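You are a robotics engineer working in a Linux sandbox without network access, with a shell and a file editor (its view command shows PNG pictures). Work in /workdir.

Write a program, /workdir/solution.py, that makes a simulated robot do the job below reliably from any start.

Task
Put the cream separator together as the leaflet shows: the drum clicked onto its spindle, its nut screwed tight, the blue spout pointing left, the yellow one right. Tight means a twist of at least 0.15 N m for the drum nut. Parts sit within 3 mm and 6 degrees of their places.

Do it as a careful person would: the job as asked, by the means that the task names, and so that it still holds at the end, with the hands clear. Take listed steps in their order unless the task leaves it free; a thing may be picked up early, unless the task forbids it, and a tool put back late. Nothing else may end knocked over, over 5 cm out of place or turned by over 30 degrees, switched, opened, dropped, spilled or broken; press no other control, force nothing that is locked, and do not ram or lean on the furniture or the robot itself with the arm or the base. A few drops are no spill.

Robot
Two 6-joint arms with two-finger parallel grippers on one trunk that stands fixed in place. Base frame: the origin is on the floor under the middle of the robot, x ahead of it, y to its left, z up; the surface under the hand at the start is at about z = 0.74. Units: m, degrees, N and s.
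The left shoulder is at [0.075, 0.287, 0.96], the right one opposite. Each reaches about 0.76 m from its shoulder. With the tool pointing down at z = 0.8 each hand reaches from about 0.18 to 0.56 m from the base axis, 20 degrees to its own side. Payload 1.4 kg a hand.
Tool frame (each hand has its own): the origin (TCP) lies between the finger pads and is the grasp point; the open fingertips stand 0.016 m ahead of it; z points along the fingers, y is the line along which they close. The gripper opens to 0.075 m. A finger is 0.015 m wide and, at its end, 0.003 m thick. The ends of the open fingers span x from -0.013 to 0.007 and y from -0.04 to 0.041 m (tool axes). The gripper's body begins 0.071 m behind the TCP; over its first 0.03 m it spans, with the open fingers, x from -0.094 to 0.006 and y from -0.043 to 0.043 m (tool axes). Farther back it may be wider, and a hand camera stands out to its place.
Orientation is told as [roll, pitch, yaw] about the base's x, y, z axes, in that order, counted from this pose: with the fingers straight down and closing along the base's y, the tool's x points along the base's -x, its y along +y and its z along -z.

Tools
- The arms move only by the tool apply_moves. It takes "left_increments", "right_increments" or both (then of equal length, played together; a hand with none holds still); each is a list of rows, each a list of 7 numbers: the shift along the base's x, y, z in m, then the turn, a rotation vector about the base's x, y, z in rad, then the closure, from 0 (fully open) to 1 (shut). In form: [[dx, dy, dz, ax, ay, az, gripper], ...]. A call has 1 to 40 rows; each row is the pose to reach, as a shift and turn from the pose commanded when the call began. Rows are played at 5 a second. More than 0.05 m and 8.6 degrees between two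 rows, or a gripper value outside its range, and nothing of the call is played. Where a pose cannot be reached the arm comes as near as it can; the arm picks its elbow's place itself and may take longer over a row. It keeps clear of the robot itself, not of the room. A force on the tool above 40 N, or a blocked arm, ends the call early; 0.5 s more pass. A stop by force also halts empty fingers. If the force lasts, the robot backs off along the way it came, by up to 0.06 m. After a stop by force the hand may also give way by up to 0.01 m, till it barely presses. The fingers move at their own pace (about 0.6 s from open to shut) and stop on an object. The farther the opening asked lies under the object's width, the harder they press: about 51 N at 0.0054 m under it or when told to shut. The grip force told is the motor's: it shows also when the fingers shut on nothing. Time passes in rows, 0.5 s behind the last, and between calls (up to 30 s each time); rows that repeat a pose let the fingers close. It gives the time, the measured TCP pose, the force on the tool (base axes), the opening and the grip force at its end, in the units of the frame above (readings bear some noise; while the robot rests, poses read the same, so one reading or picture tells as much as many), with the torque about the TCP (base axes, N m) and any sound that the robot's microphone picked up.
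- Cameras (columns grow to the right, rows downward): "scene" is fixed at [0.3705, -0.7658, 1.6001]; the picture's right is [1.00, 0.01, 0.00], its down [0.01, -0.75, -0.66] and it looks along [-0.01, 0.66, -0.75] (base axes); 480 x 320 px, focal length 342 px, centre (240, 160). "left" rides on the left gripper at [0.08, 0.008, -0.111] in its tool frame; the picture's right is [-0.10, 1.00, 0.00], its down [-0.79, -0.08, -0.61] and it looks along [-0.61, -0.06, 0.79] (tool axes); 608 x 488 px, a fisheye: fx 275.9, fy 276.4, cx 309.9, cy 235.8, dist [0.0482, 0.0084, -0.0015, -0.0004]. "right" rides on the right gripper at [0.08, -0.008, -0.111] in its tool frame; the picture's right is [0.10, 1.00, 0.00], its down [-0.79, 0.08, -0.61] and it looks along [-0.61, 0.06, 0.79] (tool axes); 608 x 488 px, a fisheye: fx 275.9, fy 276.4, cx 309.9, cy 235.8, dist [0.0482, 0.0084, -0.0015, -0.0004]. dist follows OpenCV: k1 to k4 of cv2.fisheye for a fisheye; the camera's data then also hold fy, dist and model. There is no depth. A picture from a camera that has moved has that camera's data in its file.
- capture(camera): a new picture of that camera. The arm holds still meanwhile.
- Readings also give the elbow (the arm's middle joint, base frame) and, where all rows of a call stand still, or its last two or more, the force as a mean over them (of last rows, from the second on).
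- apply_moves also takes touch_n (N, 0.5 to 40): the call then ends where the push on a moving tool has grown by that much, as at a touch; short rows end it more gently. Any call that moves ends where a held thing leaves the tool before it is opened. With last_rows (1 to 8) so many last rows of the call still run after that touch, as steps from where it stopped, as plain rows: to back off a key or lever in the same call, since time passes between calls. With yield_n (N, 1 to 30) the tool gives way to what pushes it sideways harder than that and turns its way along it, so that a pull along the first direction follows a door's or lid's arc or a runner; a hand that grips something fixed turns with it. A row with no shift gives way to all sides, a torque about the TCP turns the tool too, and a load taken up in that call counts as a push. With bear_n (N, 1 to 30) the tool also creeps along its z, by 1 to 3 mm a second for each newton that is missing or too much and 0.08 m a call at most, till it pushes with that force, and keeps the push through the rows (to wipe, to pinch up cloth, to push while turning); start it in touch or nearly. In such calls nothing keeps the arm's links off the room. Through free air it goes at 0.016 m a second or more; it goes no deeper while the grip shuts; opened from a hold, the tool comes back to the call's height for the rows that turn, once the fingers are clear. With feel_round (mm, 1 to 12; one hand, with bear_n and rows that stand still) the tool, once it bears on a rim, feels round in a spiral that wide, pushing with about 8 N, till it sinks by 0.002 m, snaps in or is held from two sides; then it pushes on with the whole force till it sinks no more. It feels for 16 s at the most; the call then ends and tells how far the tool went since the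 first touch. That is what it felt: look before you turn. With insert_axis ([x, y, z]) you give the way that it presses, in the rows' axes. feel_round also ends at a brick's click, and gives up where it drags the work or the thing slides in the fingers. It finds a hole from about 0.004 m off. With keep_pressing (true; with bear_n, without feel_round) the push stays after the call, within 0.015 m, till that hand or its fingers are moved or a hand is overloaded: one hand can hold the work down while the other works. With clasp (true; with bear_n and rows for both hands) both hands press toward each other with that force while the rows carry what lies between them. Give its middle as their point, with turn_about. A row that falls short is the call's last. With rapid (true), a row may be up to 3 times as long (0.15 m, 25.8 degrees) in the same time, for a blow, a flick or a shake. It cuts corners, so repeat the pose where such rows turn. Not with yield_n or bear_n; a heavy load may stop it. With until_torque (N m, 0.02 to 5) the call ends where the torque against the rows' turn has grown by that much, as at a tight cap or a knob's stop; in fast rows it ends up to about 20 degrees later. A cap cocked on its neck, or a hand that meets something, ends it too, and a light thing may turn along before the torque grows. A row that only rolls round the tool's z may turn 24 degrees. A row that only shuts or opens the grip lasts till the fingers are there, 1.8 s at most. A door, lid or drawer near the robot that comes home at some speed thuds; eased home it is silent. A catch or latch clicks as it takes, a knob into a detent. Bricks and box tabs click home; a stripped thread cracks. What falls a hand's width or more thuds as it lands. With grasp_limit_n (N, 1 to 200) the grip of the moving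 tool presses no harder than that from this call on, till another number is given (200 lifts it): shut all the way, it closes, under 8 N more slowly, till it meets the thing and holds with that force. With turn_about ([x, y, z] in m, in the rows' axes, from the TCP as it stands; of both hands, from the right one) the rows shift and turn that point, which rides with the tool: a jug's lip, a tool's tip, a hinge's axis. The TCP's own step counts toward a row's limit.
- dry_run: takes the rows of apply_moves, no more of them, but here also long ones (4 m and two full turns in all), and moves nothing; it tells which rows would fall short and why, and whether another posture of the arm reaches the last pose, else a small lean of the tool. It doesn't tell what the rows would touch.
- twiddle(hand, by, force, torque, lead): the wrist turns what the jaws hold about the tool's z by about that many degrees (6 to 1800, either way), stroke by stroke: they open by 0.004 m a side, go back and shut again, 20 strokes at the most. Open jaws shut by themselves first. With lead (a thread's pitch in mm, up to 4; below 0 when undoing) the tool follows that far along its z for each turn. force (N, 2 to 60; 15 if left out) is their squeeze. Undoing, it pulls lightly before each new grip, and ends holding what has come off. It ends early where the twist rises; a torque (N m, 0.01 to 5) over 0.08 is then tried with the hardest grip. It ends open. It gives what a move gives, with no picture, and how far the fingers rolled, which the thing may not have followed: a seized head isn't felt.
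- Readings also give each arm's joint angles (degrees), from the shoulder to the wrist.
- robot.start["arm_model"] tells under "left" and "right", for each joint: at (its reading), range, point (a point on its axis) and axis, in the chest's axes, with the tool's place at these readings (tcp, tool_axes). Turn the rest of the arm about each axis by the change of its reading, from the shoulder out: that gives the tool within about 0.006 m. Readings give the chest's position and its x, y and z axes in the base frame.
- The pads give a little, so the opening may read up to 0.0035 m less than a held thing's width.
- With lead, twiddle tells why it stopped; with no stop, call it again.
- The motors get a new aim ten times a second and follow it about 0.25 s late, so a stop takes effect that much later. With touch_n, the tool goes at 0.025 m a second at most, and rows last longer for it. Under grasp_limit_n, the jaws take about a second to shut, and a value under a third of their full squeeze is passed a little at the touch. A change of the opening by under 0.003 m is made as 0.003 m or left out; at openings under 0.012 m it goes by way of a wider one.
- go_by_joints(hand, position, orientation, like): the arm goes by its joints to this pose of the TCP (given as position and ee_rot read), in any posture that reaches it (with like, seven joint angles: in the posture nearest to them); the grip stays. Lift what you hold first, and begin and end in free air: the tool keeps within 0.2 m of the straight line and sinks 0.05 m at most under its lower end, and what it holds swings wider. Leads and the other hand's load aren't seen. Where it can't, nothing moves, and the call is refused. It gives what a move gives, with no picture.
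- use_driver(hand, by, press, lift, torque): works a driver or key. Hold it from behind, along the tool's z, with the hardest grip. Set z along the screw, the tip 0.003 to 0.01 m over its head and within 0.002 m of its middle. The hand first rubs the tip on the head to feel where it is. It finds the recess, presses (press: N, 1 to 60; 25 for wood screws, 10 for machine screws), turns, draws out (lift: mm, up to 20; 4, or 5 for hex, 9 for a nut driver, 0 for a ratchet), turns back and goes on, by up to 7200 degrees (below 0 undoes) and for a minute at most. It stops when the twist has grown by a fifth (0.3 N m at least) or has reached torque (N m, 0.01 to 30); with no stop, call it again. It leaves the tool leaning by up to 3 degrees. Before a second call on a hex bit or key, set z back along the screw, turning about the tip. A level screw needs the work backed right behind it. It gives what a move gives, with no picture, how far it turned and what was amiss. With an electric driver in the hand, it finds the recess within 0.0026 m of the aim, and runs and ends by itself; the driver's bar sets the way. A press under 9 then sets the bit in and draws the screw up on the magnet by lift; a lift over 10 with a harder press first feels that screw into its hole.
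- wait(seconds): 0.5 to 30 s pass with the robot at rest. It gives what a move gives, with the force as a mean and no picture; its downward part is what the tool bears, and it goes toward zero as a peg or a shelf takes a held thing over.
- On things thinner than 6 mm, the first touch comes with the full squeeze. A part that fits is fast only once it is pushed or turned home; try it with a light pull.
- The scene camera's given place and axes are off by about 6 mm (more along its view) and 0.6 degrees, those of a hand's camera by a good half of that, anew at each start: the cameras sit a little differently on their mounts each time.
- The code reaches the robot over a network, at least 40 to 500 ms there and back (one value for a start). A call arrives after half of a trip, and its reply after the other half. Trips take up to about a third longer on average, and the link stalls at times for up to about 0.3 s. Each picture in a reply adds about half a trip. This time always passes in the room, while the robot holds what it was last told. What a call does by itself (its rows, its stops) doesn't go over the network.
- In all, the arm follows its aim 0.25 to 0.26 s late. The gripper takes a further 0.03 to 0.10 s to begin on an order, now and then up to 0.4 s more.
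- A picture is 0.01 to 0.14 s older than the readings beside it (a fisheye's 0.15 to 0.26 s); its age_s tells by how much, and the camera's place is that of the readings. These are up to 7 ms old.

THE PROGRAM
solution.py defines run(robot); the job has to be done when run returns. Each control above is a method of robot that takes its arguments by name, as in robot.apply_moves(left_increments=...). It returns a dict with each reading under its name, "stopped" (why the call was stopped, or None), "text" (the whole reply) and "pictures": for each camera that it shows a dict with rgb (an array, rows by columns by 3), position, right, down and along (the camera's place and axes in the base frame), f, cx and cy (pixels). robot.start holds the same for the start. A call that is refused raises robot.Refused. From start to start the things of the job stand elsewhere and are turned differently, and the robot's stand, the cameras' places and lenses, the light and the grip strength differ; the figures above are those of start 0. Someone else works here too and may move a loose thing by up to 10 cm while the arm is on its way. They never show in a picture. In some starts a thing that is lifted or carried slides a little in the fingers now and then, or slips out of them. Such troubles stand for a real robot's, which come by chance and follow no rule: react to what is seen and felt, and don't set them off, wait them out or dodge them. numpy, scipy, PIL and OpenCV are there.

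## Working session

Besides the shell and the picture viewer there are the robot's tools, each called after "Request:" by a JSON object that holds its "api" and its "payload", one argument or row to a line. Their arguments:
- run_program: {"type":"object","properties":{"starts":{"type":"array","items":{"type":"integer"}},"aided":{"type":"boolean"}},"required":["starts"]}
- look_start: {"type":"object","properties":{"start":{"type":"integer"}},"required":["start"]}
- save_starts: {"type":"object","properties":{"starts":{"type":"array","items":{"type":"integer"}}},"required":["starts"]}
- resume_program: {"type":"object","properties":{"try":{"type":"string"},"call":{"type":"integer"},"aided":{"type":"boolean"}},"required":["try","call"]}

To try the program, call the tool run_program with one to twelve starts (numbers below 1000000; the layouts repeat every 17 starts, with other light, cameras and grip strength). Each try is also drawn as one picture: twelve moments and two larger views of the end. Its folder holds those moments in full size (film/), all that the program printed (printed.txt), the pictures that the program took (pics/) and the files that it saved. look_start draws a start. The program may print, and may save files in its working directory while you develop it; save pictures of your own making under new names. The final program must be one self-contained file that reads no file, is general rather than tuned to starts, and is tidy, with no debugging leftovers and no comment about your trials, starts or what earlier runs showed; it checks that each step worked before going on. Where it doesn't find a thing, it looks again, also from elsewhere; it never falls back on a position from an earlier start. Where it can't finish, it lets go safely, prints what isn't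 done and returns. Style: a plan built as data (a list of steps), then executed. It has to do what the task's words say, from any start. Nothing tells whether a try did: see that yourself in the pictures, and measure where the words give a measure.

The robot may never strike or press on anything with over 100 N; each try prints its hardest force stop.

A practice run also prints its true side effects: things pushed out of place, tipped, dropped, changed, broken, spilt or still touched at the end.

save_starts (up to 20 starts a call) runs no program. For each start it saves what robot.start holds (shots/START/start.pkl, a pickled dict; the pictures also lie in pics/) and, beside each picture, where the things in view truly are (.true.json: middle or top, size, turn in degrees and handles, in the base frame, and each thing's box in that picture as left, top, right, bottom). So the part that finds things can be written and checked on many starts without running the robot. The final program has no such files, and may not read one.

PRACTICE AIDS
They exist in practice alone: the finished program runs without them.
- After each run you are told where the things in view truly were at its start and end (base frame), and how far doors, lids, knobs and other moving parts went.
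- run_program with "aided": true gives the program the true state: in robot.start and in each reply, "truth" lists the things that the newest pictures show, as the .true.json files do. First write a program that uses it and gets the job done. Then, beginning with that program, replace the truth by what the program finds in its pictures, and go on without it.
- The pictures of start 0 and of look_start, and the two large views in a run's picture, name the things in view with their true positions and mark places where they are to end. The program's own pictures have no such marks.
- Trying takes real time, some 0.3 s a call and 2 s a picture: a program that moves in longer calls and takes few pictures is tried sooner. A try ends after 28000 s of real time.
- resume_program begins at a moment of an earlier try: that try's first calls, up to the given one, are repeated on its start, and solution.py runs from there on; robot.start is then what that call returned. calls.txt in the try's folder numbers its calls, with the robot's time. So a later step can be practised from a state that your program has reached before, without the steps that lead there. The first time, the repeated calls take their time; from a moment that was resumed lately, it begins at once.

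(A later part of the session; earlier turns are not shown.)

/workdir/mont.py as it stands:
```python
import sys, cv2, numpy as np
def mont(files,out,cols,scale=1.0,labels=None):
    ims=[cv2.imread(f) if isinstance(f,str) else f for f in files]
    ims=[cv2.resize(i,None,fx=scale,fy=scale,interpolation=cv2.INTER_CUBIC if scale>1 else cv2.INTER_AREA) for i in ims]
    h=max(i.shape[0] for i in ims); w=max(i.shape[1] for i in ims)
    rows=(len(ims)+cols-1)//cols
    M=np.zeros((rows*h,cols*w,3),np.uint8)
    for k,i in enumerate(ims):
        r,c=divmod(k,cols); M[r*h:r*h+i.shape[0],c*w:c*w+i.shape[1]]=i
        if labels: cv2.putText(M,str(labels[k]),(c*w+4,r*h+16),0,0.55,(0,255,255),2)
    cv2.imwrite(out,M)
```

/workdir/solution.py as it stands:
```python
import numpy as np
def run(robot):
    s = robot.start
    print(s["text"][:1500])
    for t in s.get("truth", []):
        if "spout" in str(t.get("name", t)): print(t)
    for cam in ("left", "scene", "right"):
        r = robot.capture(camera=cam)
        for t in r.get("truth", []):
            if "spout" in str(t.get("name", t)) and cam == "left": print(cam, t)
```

Request:
{"api": "resume_program", "payload": {
  "try": "059_start65",
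  "call": 481,
  "aided": true
}}

```text
start 65: the program ran to its end; ended at 1064 s after 3 calls; force stops 0; side effects: sep cream is still touched; picture: runs/060_start65/film.png
truly, at the start (base frame, m): cone disc middle [0.243, -0.219, 0.771], turned -88.0 degrees; cone disc middle [0.246, -0.307, 0.771], turned -88.0 degrees; cone disc middle [0.25, -0.395, 0.771], turned -88.0 degrees; cone disc middle [0.331, -0.215, 0.771], turned -88.0 degrees; cone disc middle [0.334, -0.303, 0.771], turned -88.0 degrees; cone disc middle [0.337, -0.391, 0.771], turned -88.0 degrees; top disc middle [0.419, -0.212, 0.777], turned -88.0 degrees; drum hood middle [0.237, 0.137, 0.769], turned -78.0 degrees; skim spout middle [0.231, 0.306, 0.765], turned 86.0 degrees; cream spout middle [0.403, 0.2, 0.765], turned -95.0 degrees; float chamber middle [0.386, 0.435, 0.758], turned -64.0 degrees; milk float middle [0.505, 0.027, 0.748], turned -93.0 degrees; milk tank middle [0.611, 0.303, 0.79], turned -37.0 degrees; tank stopper middle [0.425, -0.388, 0.813], turned -88.0 degrees; drum bottom middle [0.234, -0.11, 0.762], turned 169.0 degrees; drum nut middle [0.44, -0.118, 0.746], turned 96.0 degrees
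truly, at the end (base frame, m): skim spout middle [0.353, 0.069, 0.852], turned 93.0 degrees; cream spout middle [0.355, -0.01, 0.896], turned -90.0 degrees; float chamber middle [0.386, 0.435, 0.758], turned -64.0 degrees; milk float middle [0.505, 0.027, 0.748], turned -93.0 degrees; milk tank middle [0.611, 0.303, 0.79], turned -37.0 degrees; tank stopper middle [0.425, -0.388, 0.813], turned -88.0 degrees; drying board middle [0.334, -0.303, 0.762], turned -88.0 degrees
t: 1064.0
left_position: [0.3534, 0.1321, 0.8594]
left_ee_rot: [2.4, -14.0, -88.8]
left_contact_force: [-3.0, 2.6, 0.6]
left_ft_torque: [-0.17, -0.02, -0.06]
left_width: 0.0353
left_grip_force: 0.1
left_joint angles: [30.8, 16.2, 0.0, 113.2, 40.9, 79.5, -56.8]
left_elbow: [0.141, 0.2521, 1.213]
right_position: [0.2216, -0.5103, 1.0294]
right_ee_rot: [-1.1, -13.7, -55.1]
right_contact_force: [-0.2, -0.4, -0.8]
right_ft_torque: [0.02, -0.01, -0.04]
right_width: 0.0399
right_grip_force: 0.0
right_joint angles: [-51.8, -3.4, 0.0, 95.8, 74.0, 91.9, 3.1]
right_elbow: [0.063, -0.303, 1.224]
left joints allow a turn about the tool's z of: [60.0, -180.0]
chest position: [0.0001, 0.0, 0.96]
chest axes: [[1.0, 0.0, 0.0], [0.0, 1.0, 0.0], [0.0, 0.0, 1.0]]
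{'name': 'skim spout', 'centre': [0.353, 0.069, 0.852], 'size': [0.188, 0.11, 0.05], 'yaw': 93.0, 'tilt': 0, 'foot_top_z': [0.827, 0.877]}
{'name': 'cream spout', 'centre': [0.355, -0.01, 0.896], 'size': [0.188, 0.11, 0.05], 'yaw': -90.0, 'tilt': 0, 'foot_top_z': [0.871, 0.921]}
left {'name': 'skim spout', 'centre': [0.353, 0.069, 0.852], 'size': [0.188, 0.11, 0.05], 'yaw': 93.0, 'tilt': 0, 'foot_top_z': [0.827, 0.877]}
left {'name': 'cream spout', 'centre': [0.355, -0.01, 0.896], 'size': [0.188, 0.11, 0.05], 'yaw': -90.0, 'tilt': 0, 'foot_top_z': [0.871, 0.921]}
```

```bash
cd /workdir; ls runs/060_start65 runs/060_start65/pics; cat runs/060_start65/calls.txt | tail -5; sed -n 1,221p src/h_planning.py
```

```text
runs/060_start65:
calls.txt
film
film.png
pics
printed.txt
solution.py

runs/060_start65/pics:
533_left.json
533_left.png
534_scene.json
534_scene.png
535_right.json
535_right.png
480 1062.3 s apply_moves
481 1064.0 s apply_moves
482 1064.1 s capture
483 1064.2 s capture
484 1064.3 s capture


# ---------------------------------------------------------------- planning


@dataclass(frozen=True)
class Grip:
    """A way to pinch a part, in mm: across its axis (radius 0), by its wall, or by the two faces of a flange."""

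    radius: float
    heights: tuple
    width: float
    opening: float
    cost: float = 0.0
    flange: bool = False


GRIPS = {
    "drum bottom": [Grip(0, (48, 57, 66), 13.2, 30), Grip(0, (2.5, 0.5), 56, 70, cost=0.5),
                    Grip(21, (8.2,), 16.3, 32, cost=0.6, flange=True)],
    "cone disc": [Grip(0, (1, 2.5, 4), 56, 72)],
    "top disc": [Grip(0, (1, 2.5, 4), 56, 72)],
    "drum hood": [Grip(0, (18, 24), 66, 75)],
    "drum nut": [Grip(0, (9, 11, 13), 30, 45)],
    "skim spout": [Grip(53.4, (34, 38), 3.2, 21)],
    "cream spout": [Grip(53.4, (32, 38), 3.2, 21)],
    "float chamber": [Grip(53.5, (20, 24), 3, 21)],
    "milk float": [Grip(0, (11, 13, 15, 17), 56, 69)],
    "milk tank": [Grip(83.4, (80, 85), 3.5, 21)],
    "tank stopper": [Grip(0, (107, 111), 21.2, 39)],
}
NOZZLE_GRIP = Grip(0, (), 17, 35)
NOZZLE_ROOT = 26 * MM  # so far to either side of a nozzle, a finger would meet its thick root
PAD = np.array([-1, 0, 8]) * MM
PLAY = 10 * MM
NEAR, LIFT = 14 * MM, 40 * MM
SAFE_HEIGHT = TABLE + 110 * MM
SPINS = np.array([frame(rotation=rotation) for rotation in about(2, np.arange(36) * 10 * DEG)])
GRIPPER_BODY = np.array([[x, y, z] for z in (-71, -101) for x in (6.4, -94) for y in (-46, 46)]) * MM
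GRIPPER_BALLS = np.array([[-44, 0, -125, 44], [-44, 0, -165, 46], [56, 0, -125, 18], [25, 0, -125, 18],
                          [84, 0, -122, 25]]) * MM
WHOLE_HAND = np.array([0, 0, -40, 70]) * MM


@lru_cache(None)
def gripper_balls(opening):
    """Balls that cover the gripper with some margin, as rows of centre and radius in the tool frame."""
    wedges = zip(FINGER_WEDGES, ((6, 4, 2), (5, 5, 2), (2, 6, 2)), (0, 1, 2))
    blocks = [(finger, margin) for wedge, counts, margin in wedges
              for finger in both_fingers(solid(wedge, counts), opening)] + [(solid(GRIPPER_BODY, (2, 7, 6)), 2)]
    return np.vstack([np.c_[points, np.full(len(points), margin * MM)] for points, margin in blocks] + [GRIPPER_BALLS])


def arm_balls(hand, postures, riding):
    """Centres and radii of the balls of an arm, with those that ride on its tool, for an array of postures."""
    tools, points, axes = linkage(hand, postures)
    forearm = [points[:, 3] + share * (points[:, 2] - points[:, 3]) for share in (0, 0.25, 0.5, 0.75, 1)]
    wrist_motor = points[:, 4] + 72 * MM * SIDE[hand] * axes[:, 4]
    centres = riding[:, :3] @ tools[:, :3, :3].transpose(0, 2, 1) + tools[:, None, :3, 3]
    return np.hstack([centres, np.stack(forearm + [wrist_motor], 1)]), np.r_[riding[:, 3], [50 * MM] * 5, 45 * MM]


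@lru_cache(None)
def grasps(kind, grip):
    """Tool poses in the part's frame that fit this grip, at every tilt about the closing line, and their costs."""
    body, poses, costs = SHAPES[kind][0], [], []
    finger = np.vstack([solid(wedge, (12, 8, 2)) for wedge in FINGER_WEDGES[:2]])
    by_wall = grip.radius and not grip.flange
    balls = gripper_balls(grip.width * MM + (PLAY if by_wall else 3 * MM))
    for rank, height in enumerate(grip.heights):
        for tilt in (np.arange(-30, 31, 15) if grip.flange else np.arange(-170, 181, 10)) * DEG:
            for yaw in (0, np.pi) if grip.radius else (0,):
                rotation = turn(-90 * DEG * grip.flange * X) @ pointing(yaw, tilt)
                pose = frame(np.array([0, grip.radius, height]) * MM - rotation @ PAD, rotation)
                if by_wall:
                    inside = carry(pose, finger)
                    inside = inside[inside[:, 2] < body.height, 0]
                    pose = shifted(pose, -(inside.min() + inside.max()) / 2 * X)
                if (body.gap(carry(pose, balls[:, :3])) - balls[:, 3]).min() > 0:
                    poses.append(pose)
                    costs.append(grip.cost + 0.12 * rank + 1.5 * np.tanh(((tilt - 12 * DEG) / (55 * DEG)) ** 2))
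    return np.array(poses), np.array(costs)


def squared(pose):
    """The pose spun about its own axis so that its y is level; upright poses stay as they are."""
    axis = pose[:3, 2]
    if abs(axis[2]) > 0.995:
        return pose
    level_y = unit(np.cross(Z, axis))
    return frame(pose[:3, 3], np.stack([np.cross(level_y, axis), level_y, axis], 1))


@dataclass
class Grasp:
    """Which hand takes a thing, with the tool's pose in the thing's frame, and where it is to go from there."""

    cost: float
    hand: str
    grip: Grip
    pose: np.ndarray
    stage: np.ndarray = None


class Planner:
    """Grasps and paths. Postures here are true joint angles, not readings."""

    def __init__(self, belief, room, shunned):
        self.belief, self.room, self.shunned = belief, room, shunned

    def posture(self, hand):
        return joints_for(hand, self.belief.tool(hand))

    def room_left(self, hand, postures):
        return joint_room(self.belief.read_as(hand, postures))

    def riding(self, hand):
        """The balls of the gripper as it is now, and of what it holds."""
        balls, thing = [gripper_balls(round(self.belief.readings[hand].width, 3))], self.belief.held(hand)
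        for shape, pose in thing.bodies(thing.pose) if thing else ():
            points = carry(pose, shape.skin(max(8 * MM, shape.reach / 5)))
            balls.append(np.c_[points, np.zeros(len(points))])
        return np.vstack(balls)

    def gaps(self, hand, postures, riding, bodies):
        """For each posture, how far each of the arm's balls is from the room and these bodies."""
        centres, radii = arm_balls(hand, postures, riding)
        return self.room.gap(centres.reshape(-1, 3), bodies).reshape(centres.shape[:2]) - radii

    def clearance(self, hand, postures, riding, bodies):
        """How far the arm is from the room and these bodies, and from its stand as the robot itself reckons it."""
        centres, radii = arm_balls(hand, self.belief.read_as(hand, postures), riding)
        to_stand = stand_gap(centres) - radii - 3 * MM
        return np.minimum(self.gaps(hand, postures, riding, bodies).min(1), to_stand.min(1))

    def stance_costs(self, hand, tools, opening, bodies, rise):
        """What it costs to come straight down by rise to each tool pose: infinite if it can't be done."""
        shape, tools = tools.shape[:-2], tools.reshape(-1, 4, 4)
        low, high = joints_for(hand, tools), joints_for(hand, frame(rise * Z) @ tools)
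        room = np.minimum(self.room_left(hand, low), self.room_left(hand, high))
        some = np.flatnonzero((room > 4 * DEG) & (tools[:, 2, 2] < 0.3) & (np.abs(high - low).max(1) < 50 * DEG))
        clear = np.full(len(tools), np.inf)
        for share in (0, 0.3, 0.65, 1):
            postures = joints_for(hand, frame(share * rise * Z) @ tools[some])
            found = self.clearance(hand, postures, gripper_balls(round(opening, 3)), bodies)
            clear[some] = np.minimum(clear[some], found)
            some, found = some[found > 0.5 * MM], found[found > 0.5 * MM]
        costs = np.full(len(tools), np.inf)
        costs[some] = (np.maximum(1 - clear[some] / (4 * MM), 0) ** 2 + np.maximum(1 - found / (14 * MM), 0) ** 2
                       + 2 * np.maximum(1 - room[some] / (20 * DEG), 0) ** 2
                       + 0.4 * ((low[some, 4] - np.pi / 2) / (45 * DEG)) ** 2 + 0.15 * (low[some, 5] / (90 * DEG)) ** 2
                       + np.maximum(1 - (low[some, 2] - 25 * DEG) / (50 * DEG), 0) ** 2
                       + np.maximum(low[some, 0] / (15 * DEG) - 3.5, 0) ** 2)
        eyes = (frame(LIFT * Z) @ tools @ MOUNT[hand])[:, :3, 3]
        costs += behind_stand(eyes, tools[:, :3, 3] - 15 * MM * Z)
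        for tool in self.shunned[hand]:
            costs += 1.5 * np.maximum(1 - strides(np.stack(np.broadcast_arrays(tools, tool), 1))[:, 0] / 0.12, 0)
        return costs.reshape(shape)

    def options(self, thing, pose, others, rise=None, useful=None):
        """For each hand and grip, the costs by spin and grasp of taking the thing at this pose among other bodies.

        With rise, they are those of bringing it down there by so much and letting go.
        """
        bodies, table = others + thing.bodies(pose), {}
        for hand in SIDE:
            for grip in GRIPS[thing.kind]:
                local, _ = grasps(thing.kind, grip)
                some = np.isfinite(useful[hand, grip]).any(0) if useful else np.ones(len(local), bool)
                opening = min(grip.width * MM + PLAY, OPEN) if rise else grip.opening * MM
                table[hand, grip] = np.full((len(SPINS), len(local)), np.inf)
                tools = pose @ SPINS[:, None] @ local[some]
                table[hand, grip][:, some] = self.stance_costs(hand, tools, opening, bodies, rise or LIFT)
                if thing.kind in SPOUTS:
                    pads = SPINS[:, None] @ local @ np.r_[PAD, 1]
                    table[hand, grip][(pads[..., 0] > 0) & (np.abs(pads[..., 1]) < NOZZLE_ROOT)] = np.inf
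        return table

    @staticmethod
    def match(thing, taking, leaving):
        """The best grasp that serves at both ends; a part without a nozzle may arrive at any spin."""
        best = None
        for (hand, grip), costs in taking.items():
            local, own = grasps(thing.kind, grip)
            costs = costs + own + (leaving[hand, grip] if thing.kind in SPOUTS else leaving[hand, grip].min(0))
            spin, which = np.unravel_index(costs.argmin(), costs.shape)
            if costs[spin, which] < (best.cost if best else np.inf):
                best = Grasp(costs[spin, which], hand, grip, SPINS[spin] @ local[which])
        return best

    def stages(self, thing):
        """Poses on free parts of the table at which the thing could be put down to be gripped anew."""
        places = level(TABLE + 13 * MM)
        free = self.room.gap(places + 40 * MM * Z, self.belief.bodies(but=thing)) > 40 * MM
        free &= self.room.to_edge.ravel() > thing.body.reach + 20 * MM
        free &= self.room.beside_board(places) > thing.body.reach + 5 * MM
        for other in self.belief.known():
            if other is not thing and not other.holder:
                apart = norm((places - carry(other.pose, other.middle))[:, :2])
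                free &= apart > other.body.reach + thing.body.reach + 10 * MM
        places = places[free & (places[:, 0] > 0.24)]
        awkward = np.minimum(*(np.abs(norm((places - shoulder(hand))[:, :2]) - 0.38) for hand in SIDE))
        awkward += 0.4 * norm(places - self.belief.where(thing)[:3, 3])
        rests = [(tilt, height) for tilt, height in thing.body.rests()
                 if tilt == 0 or thing.kind in ("drum bottom", "tank stopper") and tilt > 80 * DEG]
        for i in leaders(places, -awkward, 0.07, 8):
            for tilt, height in rests[thing.kind == "tank stopper":]:
                for yaw in RANDOM.permutation(8) * 45 * DEG if tilt or thing.kind in SPOUTS else (0,):
                    rotation = turn(yaw * Z) @ turn(tilt * Y)
                    pose = frame([*(places[i] - rotation @ thing.middle)[:2], TABLE + height], rotation)
                    skin = np.vstack([carry(place, shape.skin(10 * MM)) for shape, place in thing.bodies(pose)])
                    skin[:, 2] = np.maximum(skin[:, 2], TABLE + 9 * MM)
                    if self.room.gap(skin, self.belief.bodies(but=thing)).min() > 8 * MM:
                        yield pose

    def steepest(self, thing):
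        """The grasp that best lets a hand push an upright thing down."""
        table = self.options(thing, thing.pose, self.belief.bodies(but=thing))
        return self.match(thing, {(hand, grip): costs + 8 * (1 + grasps(thing.kind, grip)[0][:, 2, 2])
                                  for (hand, grip), costs in table.items()}, table)
```

View /workdir/runs/060_start65/film.png

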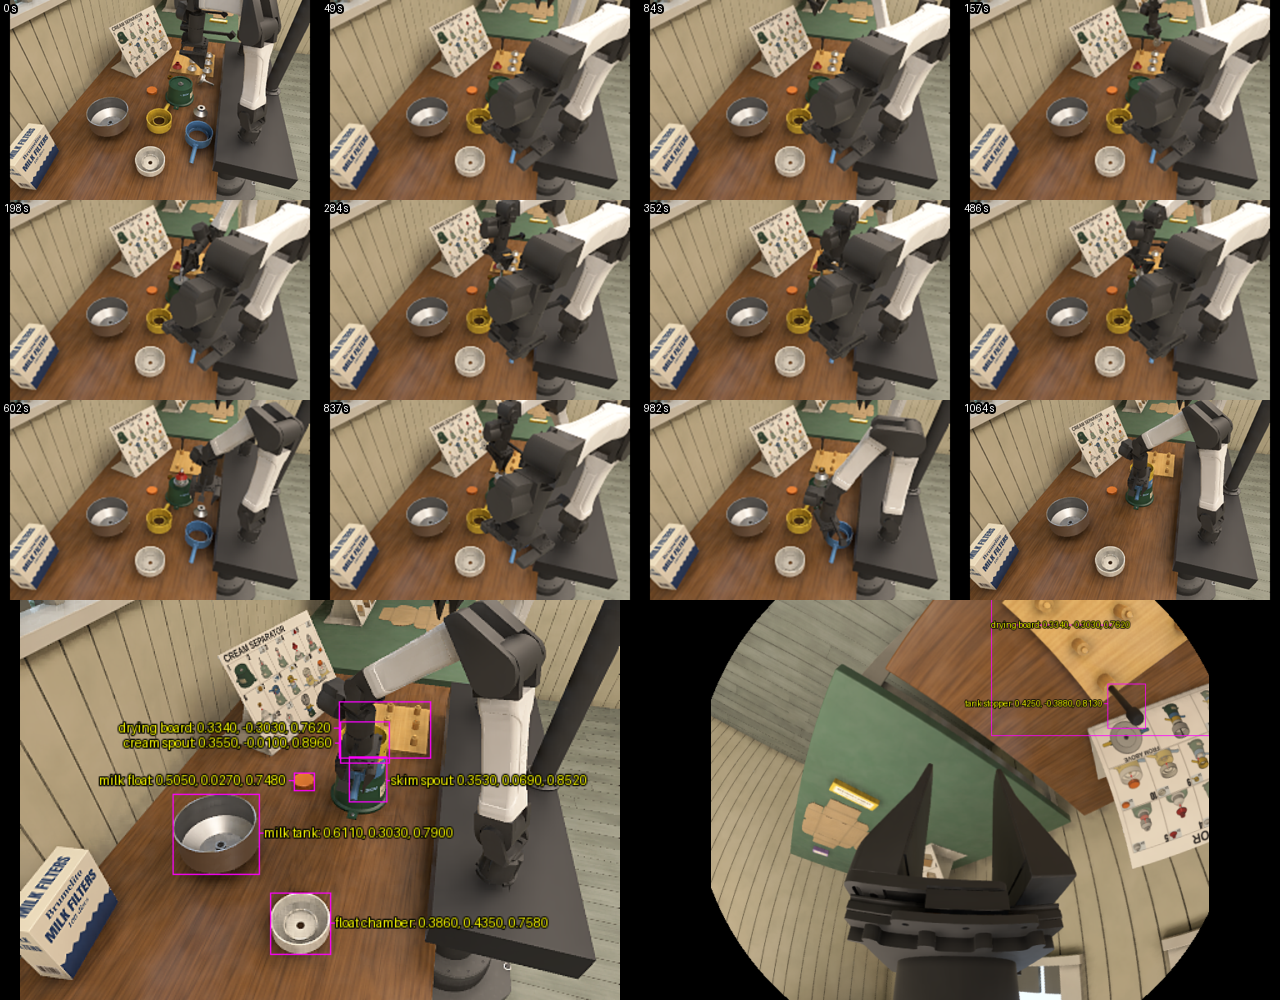

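Request:
{"api": "resume_program", "payload": {
  "try": "059_start65",
  "call": 482,
  "aided": true
}}

```text
start 65: the program ran to its end; ended at 1065 s after 3 calls; force stops 1, the hardest at 145 N; side effects: sep cream is still touched; picture: runs/061_start65/film.png
truly, at the start (base frame, m): cone disc middle [0.243, -0.219, 0.771], turned -88.0 degrees; cone disc middle [0.246, -0.307, 0.771], turned -88.0 degrees; cone disc middle [0.25, -0.395, 0.771], turned -88.0 degrees; cone disc middle [0.331, -0.215, 0.771], turned -88.0 degrees; cone disc middle [0.334, -0.303, 0.771], turned -88.0 degrees; cone disc middle [0.337, -0.391, 0.771], turned -88.0 degrees; top disc middle [0.419, -0.212, 0.777], turned -88.0 degrees; drum hood middle [0.237, 0.137, 0.769], turned -78.0 degrees; skim spout middle [0.231, 0.306, 0.765], turned 86.0 degrees; cream spout middle [0.403, 0.2, 0.765], turned -95.0 degrees; float chamber middle [0.386, 0.435, 0.758], turned -64.0 degrees; milk float middle [0.505, 0.027, 0.748], turned -93.0 degrees; milk tank middle [0.611, 0.303, 0.79], turned -37.0 degrees; tank stopper middle [0.425, -0.388, 0.813], turned -88.0 degrees; drum bottom middle [0.234, -0.11, 0.762], turned 169.0 degrees; drum nut middle [0.44, -0.118, 0.746], turned 96.0 degrees
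truly, at the end (base frame, m): skim spout middle [0.345, 0.067, 0.853], turned 106.0 degrees; cream spout middle [0.369, -0.005, 0.901], turned -67.0 degrees; float chamber middle [0.386, 0.435, 0.758], turned -64.0 degrees; milk float middle [0.505, 0.027, 0.748], turned -93.0 degrees; milk tank middle [0.611, 0.303, 0.79], turned -37.0 degrees; tank stopper middle [0.425, -0.388, 0.813], turned -88.0 degrees; drying board middle [0.334, -0.303, 0.762], turned -88.0 degrees
t: 1064.8
left_position: [0.3531, 0.1368, 0.8619]
left_ee_rot: [2.4, -12.9, -88.7]
left_contact_force: [0.5, 1.0, -0.1]
left_mean force: [-3.21, 15.24, 19.12]
left_ft_torque: [0.04, 0.02, 0.0]
left_width: 0.0255
left_grip_force: 0.0
left_joint angles: [30.5, 16.0, 0.0, 112.8, 42.2, 80.3, -57.1]
left_elbow: [0.14, 0.253, 1.2141]
right_position: [0.2214, -0.5104, 1.0293]
right_ee_rot: [-1.1, -13.6, -55.1]
right_contact_force: [0.6, 0.3, -1.2]
right_mean force: [-0.4, 0.36, -0.33]
right_ft_torque: [-0.01, -0.04, -0.01]
right_width: 0.0399
right_grip_force: 0.1
right_joint angles: [-51.8, -3.4, 0.0, 95.8, 74.0, 91.9, 3.1]
right_elbow: [0.063, -0.3032, 1.224]
left joints allow a turn about the tool's z of: [60.0, -180.0]
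chest position: [0.0001, 0.0, 0.96]
chest axes: [[1.0, 0.0, 0.0], [0.0, 1.0, 0.0], [0.0, 0.0, 1.0]]
stops so far: 1, the hardest at 145 N
stopped in row 1 (left hand): the force on the tool passed its limit at 145 N (the readings are from after the stop); the commanded pose is now the measured one
{'name': 'skim spout', 'centre': [0.345, 0.067, 0.853], 'size': [0.188, 0.11, 0.05], 'yaw': 106.0, 'tilt': 3, 'foot_top_z': [0.822, 0.884]}
{'name': 'cream spout', 'centre': [0.369, -0.005, 0.901], 'size': [0.188, 0.11, 0.05], 'yaw': -67.0, 'tilt': 3, 'foot_top_z': [0.87, 0.932]}
left {'name': 'skim spout', 'centre': [0.345, 0.067, 0.853], 'size': [0.188, 0.11, 0.05], 'yaw': 106.0, 'tilt': 3, 'foot_top_z': [0.822, 0.884]}
left {'name': 'cream spout', 'centre': [0.369, -0.005, 0.901], 'size': [0.188, 0.11, 0.05], 'yaw': -67.0, 'tilt': 3, 'foot_top_z': [0.87, 0.932]}
```

```bash
cd /workdir && cp final_059.py solution.py && grep -n "FINGER_WEDGES" -B2 -A14 src/b_shapes.py | head -80; grep -n "NOZZLE" src/b_shapes.py; grep -n "def pointing" -A6 src/a_geometry.py; sed -n 254,405p src/h_planning.py; python3 -c "
from mont import mont
import cv2
fs=['runs/059_start65/pics/528_left.png','runs/060_start65/pics/533_left.png']+[__import__('glob').glob('runs/061_start65/pics/*_left.png')[0]]
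mont([cv2.rotate(cv2.imread(f),cv2.ROTATE_180)[:400,100:500] for f in fs],'v/a.png',3,1.3)
fs=[__import__('glob').glob(f'runs/{r}_start65/pics/*_scene.png')[0] for r in ('060','061')]
mont([cv2.imread(f)[40:200,220:380] for f in fs],'v/b.png',2,4)
"
```

```text
188-# face that the camera sees, then the two ends of the far edge.
189-FINGER = np.array([[6.1, 2.8, 14.4], [6.3, 7.4, -12.4], [6.4, 25, -54.6], [-6.4, -0.2, 14.1], [-51.9, 2, -39]]) * MM
190:FINGER_WEDGES = [
191-    np.array([[6.3, 0, 15], [6.3, 2.8, 15], [-6.4, 0, 15], [-6.4, 2.8, 15],
192-              [6.3, 0, -12.4], [6.3, 7.4, -12.4], [-29, 0, -12.4], [-29, 7.4, -12.4]]) * MM,
193-    np.array([[6.3, 0, -12.4], [6.3, 7.4, -12.4], [-29, 0, -12.4], [-29, 7.4, -12.4],
194-              [6.4, 3, -55], [6.4, 25, -55], [-66, 3, -55], [-66, 25, -55]]) * MM,
195-    np.array([[6.4, 3, -55], [6.4, 25, -55], [-94, 3, -55], [-94, 25, -55],
196-              [6.4, 3, -71], [6.4, 25, -71], [-94, 3, -71], [-94, 25, -71]]) * MM,
197-]
198-PALM = np.array([[x, y, z] for z in (-62, -101) for x in (6.4, -94) for y in (-48, 48)]) * MM
199-MOUNT = {hand: frame([0.0805, 0.008 * s, -0.111], Rotation.from_matrix(
200-    [[-0.0976 * s, -0.78711, -0.60904], [0.99523, -0.07711 * s, -0.05983 * s], [0, -0.61197, 0.79088]]).as_matrix())
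201-    for hand, s in SIDE.items()}
202-
203-
204-def both_fingers(points, width):
152:NOZZLE = rod(8.5, 53, frame([0.058, 0, 0.0195], turn(90 * DEG * Y)), dull=(1, 2))
153:NOZZLE_TIP = rod(8.5, 20, frame([0.111, 0, 0.0195], turn(124 * DEG * Y)), dull=(1,))
170:                          dull=(1, 2, 3, 4, 8, 9)), NOZZLE, NOZZLE_TIP],
173:                           dull=(0, 1, 2, 3, 4, 5, 9, 10, 11)), NOZZLE, NOZZLE_TIP],
121:def pointing(yaw, pitch, roll=0.0):
122-    """The tool turned to yaw, its fingers leaning forward from straight down by pitch."""
123-    return turn(yaw * Z) @ turn(-pitch * Y) @ turn(roll * X) @ DOWN
124-
125-
126-def about(axis, angles):
127-    """Rotations about a coordinate axis, one for each angle."""
            best.pose = inverse(thing.pose) @ start @ best.pose
        return best

    def best_spin(self, thing, goal, rise, opening):
        """The goal, spun about its axis to where the hand that holds the thing gets there best."""
        goals = goal @ (SPINS[:1] if thing.kind in SPOUTS else SPINS)
        bodies = self.belief.bodies(but=thing)
        costs = self.stance_costs(thing.holder, goals @ inverse(thing.pose), opening, bodies, rise)
        return goals[costs.argmin()] if np.isfinite(costs.min()) else None

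    def freeing_rise(self, hand):
        """How far the hand had best rise to get clear of what is close under it or its load."""
        heights = np.arange(13) * 5 * MM
        _, clear = self.clearance_at(hand, self.belief.tool(hand), heights[:, None] * Z)
        count = np.cumprod(clear > min(clear[0] - 2 * MM, 4 * MM)).sum()
        return heights[np.argmax((np.minimum(clear, 16 * MM) - 0.12 * heights)[:count])]

    def free_views(self, hand, tools):
        """Which of these tool poses the open hand can take with room to spare."""
        postures = joints_for(hand, tools)
        clear = self.clearance(hand, postures, gripper_balls(OPEN), self.belief.bodies())
        return (clear > 22 * MM) & (self.room_left(hand, postures) > 5 * DEG) & (tools[:, 2, 3] > SAFE_HEIGHT + 15 * MM)

    def facing(self, hand, place, asides, pitches, distances):
        """The free tool poses that point at a place from these sides, with these pitches and from so far."""
        ahead = heading(place - shoulder(hand))
        rotations = [pointing(ahead + aside * DEG, pitch * DEG) for aside in asides for pitch in pitches]
        tools = np.array([frame(place - rotation @ [0.01, 0, distance], rotation)
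                          for rotation in rotations for distance in distances])
        return tools[self.free_views(hand, tools)]

    def side_views(self, place):
        """For each hand, a tool pose that shows a place from the side."""
        return [(hand, tool) for hand in SIDE
                for tool in self.facing(hand, place, (0, 25, -25, 50, -50), (55, 45, 35), (0.2, 0.16))[:1]]

    def viewpoints(self, thing, place):
        """A few hands and tool poses that show a place well, each from another side."""
        marks = place + about(2, np.arange(9) * 40 * DEG) @ X * np.resize([5, 15, 60], 9)[:, None] * MM
        views, eyes, merits, screens = [], [], [], self.belief.screens(thing)
        for hand in SIDE:
            for tool in self.facing(hand, place, range(-75, 76, 25), (-15, 5, 25, 45), (0.15, 0.2, 0.26, 0.33)):
                eye = carry(tool, MOUNT[hand][:3, 3])
                hidden = behind_stand(eye, marks) | hidden_by(screens, eye, marks)
                views.append((hand, tool))
                eyes.append(eye)
                merits.append(-hidden.mean() - 2 * norm(eye - place) - 0.2 * (1 + tool[2, 2]))
        return [views[i] for i in leaders(np.array(eyes), np.array(merits), 0.09, 3)]

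    def longest_arc(self, hand, tool, centre):
        """The widest span of turns about the upright through centre that the tool can make, as its two ends."""
        angles = np.arange(-24, 25) * 5 * DEG
        postures = joints_for(hand, np.array([nudged(tool, np.r_[np.zeros(5), angle], centre) for angle in angles]))
        good = self.room_left(hand, postures) > 8 * DEG
        good &= (postures[:, 2] > 55 * DEG) & (np.abs(postures[:, 5]) < 95 * DEG)
        good &= self.clearance(hand, postures, GRIPPER_BALLS, self.belief.bodies()) > 10 * MM
        back, forth = (np.cumprod(side).sum() for side in (good[24::-1], good[24:]))
        return -5 * DEG * max(back - 1, 0), 5 * DEG * max(forth - 1, 0)

    def clearance_at(self, hand, tool, shifts):
        """The postures of a hand at these shifts from a tool pose, and how clear it is there with its load."""
        postures = joints_for(hand, np.array([shifted(tool, shift) for shift in shifts]))
        bodies = self.belief.bodies(but=self.belief.held(hand))
        return postures, self.clearance(hand, postures, self.riding(hand), bodies)

    def hover(self, hand, tool, height, low=NEAR):
        """A pose about so high over another; aside or lower if something is close on the way up from low."""
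        ring = about(2, np.arange(8) * 45 * DEG) @ X
        asides = np.vstack([np.zeros(3)] + [ring * reach for reach in (0.02, 0.045, 0.075)])
        ends = np.vstack([asides + height * Z, asides + (LIFT if height > LIFT else height / 2) * Z])
        costs = 4 * norm(ends - height * Z)
        for share in (0.25, 0.5, 0.75, 1):
            postures, clear = self.clearance_at(hand, tool, (1 - share) * low * Z + share * ends)
            costs += np.maximum(1 - clear / (share * 20 * MM), 0) ** 2 + np.maximum(2 - clear / MM, 0)
            costs += np.maximum(1 - self.room_left(hand, postures) / (4 * DEG), 0) * 20
        return shifted(tool, ends[costs.argmin()])

    def way_up(self, hand):
        """Two poses that lift a load off the table: straight up as far as there is headroom, then into the clear."""
        tool, lows = self.belief.tool(hand), np.array([NEAR, 9 * MM, 5 * MM])
        low = lows[np.minimum(self.clearance_at(hand, tool, lows[:, None] * Z)[1], 4 * MM).argmax()]
        return shifted(tool, low * Z), self.hover(hand, tool, LIFT, low)

    def judge(self, hand, paths, riding):
        """Lengths of paths, costs for going close or low, and how much clearer they are than they must be."""
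        centres, radii = arm_balls(hand, paths.reshape(-1, 6), riding)
        bodies = self.belief.bodies(but=self.belief.held(hand))
        clear = self.clearance(hand, paths.reshape(-1, 6), riding, bodies).reshape(paths.shape[:2])
        idle = OTHER[hand]
        others, other_radii = arm_balls(idle, self.posture(idle)[None], np.vstack([GRIPPER_BALLS, WHOLE_HAND]))
        apart = norm(centres[:, ::6, None] - others) - radii[::6, None] - other_radii
        clear = np.minimum(clear, apart.min((1, 2)).reshape(clear.shape))
        low, tools = (centres[..., 2] - radii).min(1).reshape(clear.shape), tool_at(hand, paths)
        steps = strides(tools)
        along = np.c_[np.zeros(len(paths)), steps.cumsum(1)]

        def funnel(values, most, slope, from_start, to_end):
            return np.minimum(most, np.minimum(values[:, :1] + slope * from_start, values[:, -1:] + slope * to_end))

        ends = along, along[:, -1:] - along
        floor = funnel(low, SAFE_HEIGHT, 2, *(norm((tools - tools[:, [i]])[..., :2, 3]) for i in (0, -1)))
        room = self.room_left(hand, paths)
        cramped = np.maximum(funnel(room, 6 * DEG, 1, *ends) - room, 0)
        pain = ((np.maximum(funnel(clear, 25 * MM, 0.4, *ends) - clear, 0) / (3.5 * MM)) ** 2
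                + (np.maximum(floor - low, 0) / (14 * MM)) ** 2 + (cramped / (0.5 * DEG)) ** 2)
        spare = np.minimum(clear - funnel(clear - 2 * MM, 9 * MM, 0.08, *ends), 0.1 * (3 * DEG - cramped))
        return along[:, -1], np.sum((pain[:, 1:] + pain[:, :-1]) / 2 * steps, axis=1), spare.min(1)

    def paths(self, hand, tool):
        """Clear paths to a tool pose, as their postures after the start.

        Three poses on the way are shifted about till the path is good. Most trials are judged by a
        few of the balls only; those that a full check finds too close are added to them.
        """
        start, riding = self.belief.tool(hand), self.riding(hand)
        ends, bodies = joints_for(hand, np.array([start, tool])), self.belief.bodies(but=self.belief.held(hand))
        watched = (riding[:, 3] > 10 * MM) | (RANDOM.random(len(riding)) < 0.12)

        def corners(twists):
            first, last = (joints_for(hand, np.array([nudged(pose, twist, pose[:3, 3]) for twist in twists[:, i]]))
                           for pose, i in ((start, 0), (tool, 2)))
            halfway = tool_at(hand, (first + last) / 2)
            middle = [nudged(pose, twist, pose[:3, 3]) for pose, twist in zip(halfway, twists[:, 1])]
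            return np.stack(np.broadcast_arrays(ends[0], first, joints_for(hand, np.array(middle)), last, ends[1]), 1)

        def sampled(vias):
            legs = strides(tool_at(hand, vias))[:, None] + 1e-9
            marks = legs.sum(2, keepdims=True) * np.sin(np.linspace(0, np.pi / 2, 41))[:, None] ** 2
            return ends[0] + np.clip((marks - legs.cumsum(2)) / legs + 1, 0, 1) @ np.diff(vias, axis=1)

        def watch(path):
            gaps = self.gaps(hand, path, riding, bodies)[:, :len(riding)]
            watched[gaps.argmin(1)[gaps.min(1) < 20 * MM]] = True

        watch(ends)
        twists = np.zeros((32, 3, 6))
        twists[..., 2] = [(a, b, c) for a in (0, 0.03, 0.07, 0.12) for b in (0, 0.05) for c in (0, 0.03, 0.07, 0.12)]
        seeds = twists
        for attempt in range(120):
            vias = corners(twists)
            lengths, pains, spares = self.judge(hand, sampled(vias), riding[watched])
            order, allowed = np.argsort(lengths + pains + (spares < 0)), 0.03 * 1.25**attempt
            if spares[order[0]] > 0 and pains[order[0]] < allowed:
                path = subdivided(hand, vias[order[0]], 10 * MM)
                _, pain, spare = self.judge(hand, path[None], riding)
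                if spare[0] > 0 and pain[0] < 2 * allowed:
                    yield path[1:]
                    order = order[::-1]
                watch(path)
            sizes = RANDOM.choice([0, 0, 0.3, 1, 2.5], (21, 3, 1)) * ([20 * MM] * 3 + [5 * DEG] * 3)
            varied = np.repeat(twists[order[:3]], 7, 0) + sizes * RANDOM.normal(size=(21, 3, 6))
            twists = np.vstack([twists[order[:3]], varied, RANDOM.permutation(seeds)[:4]])
```

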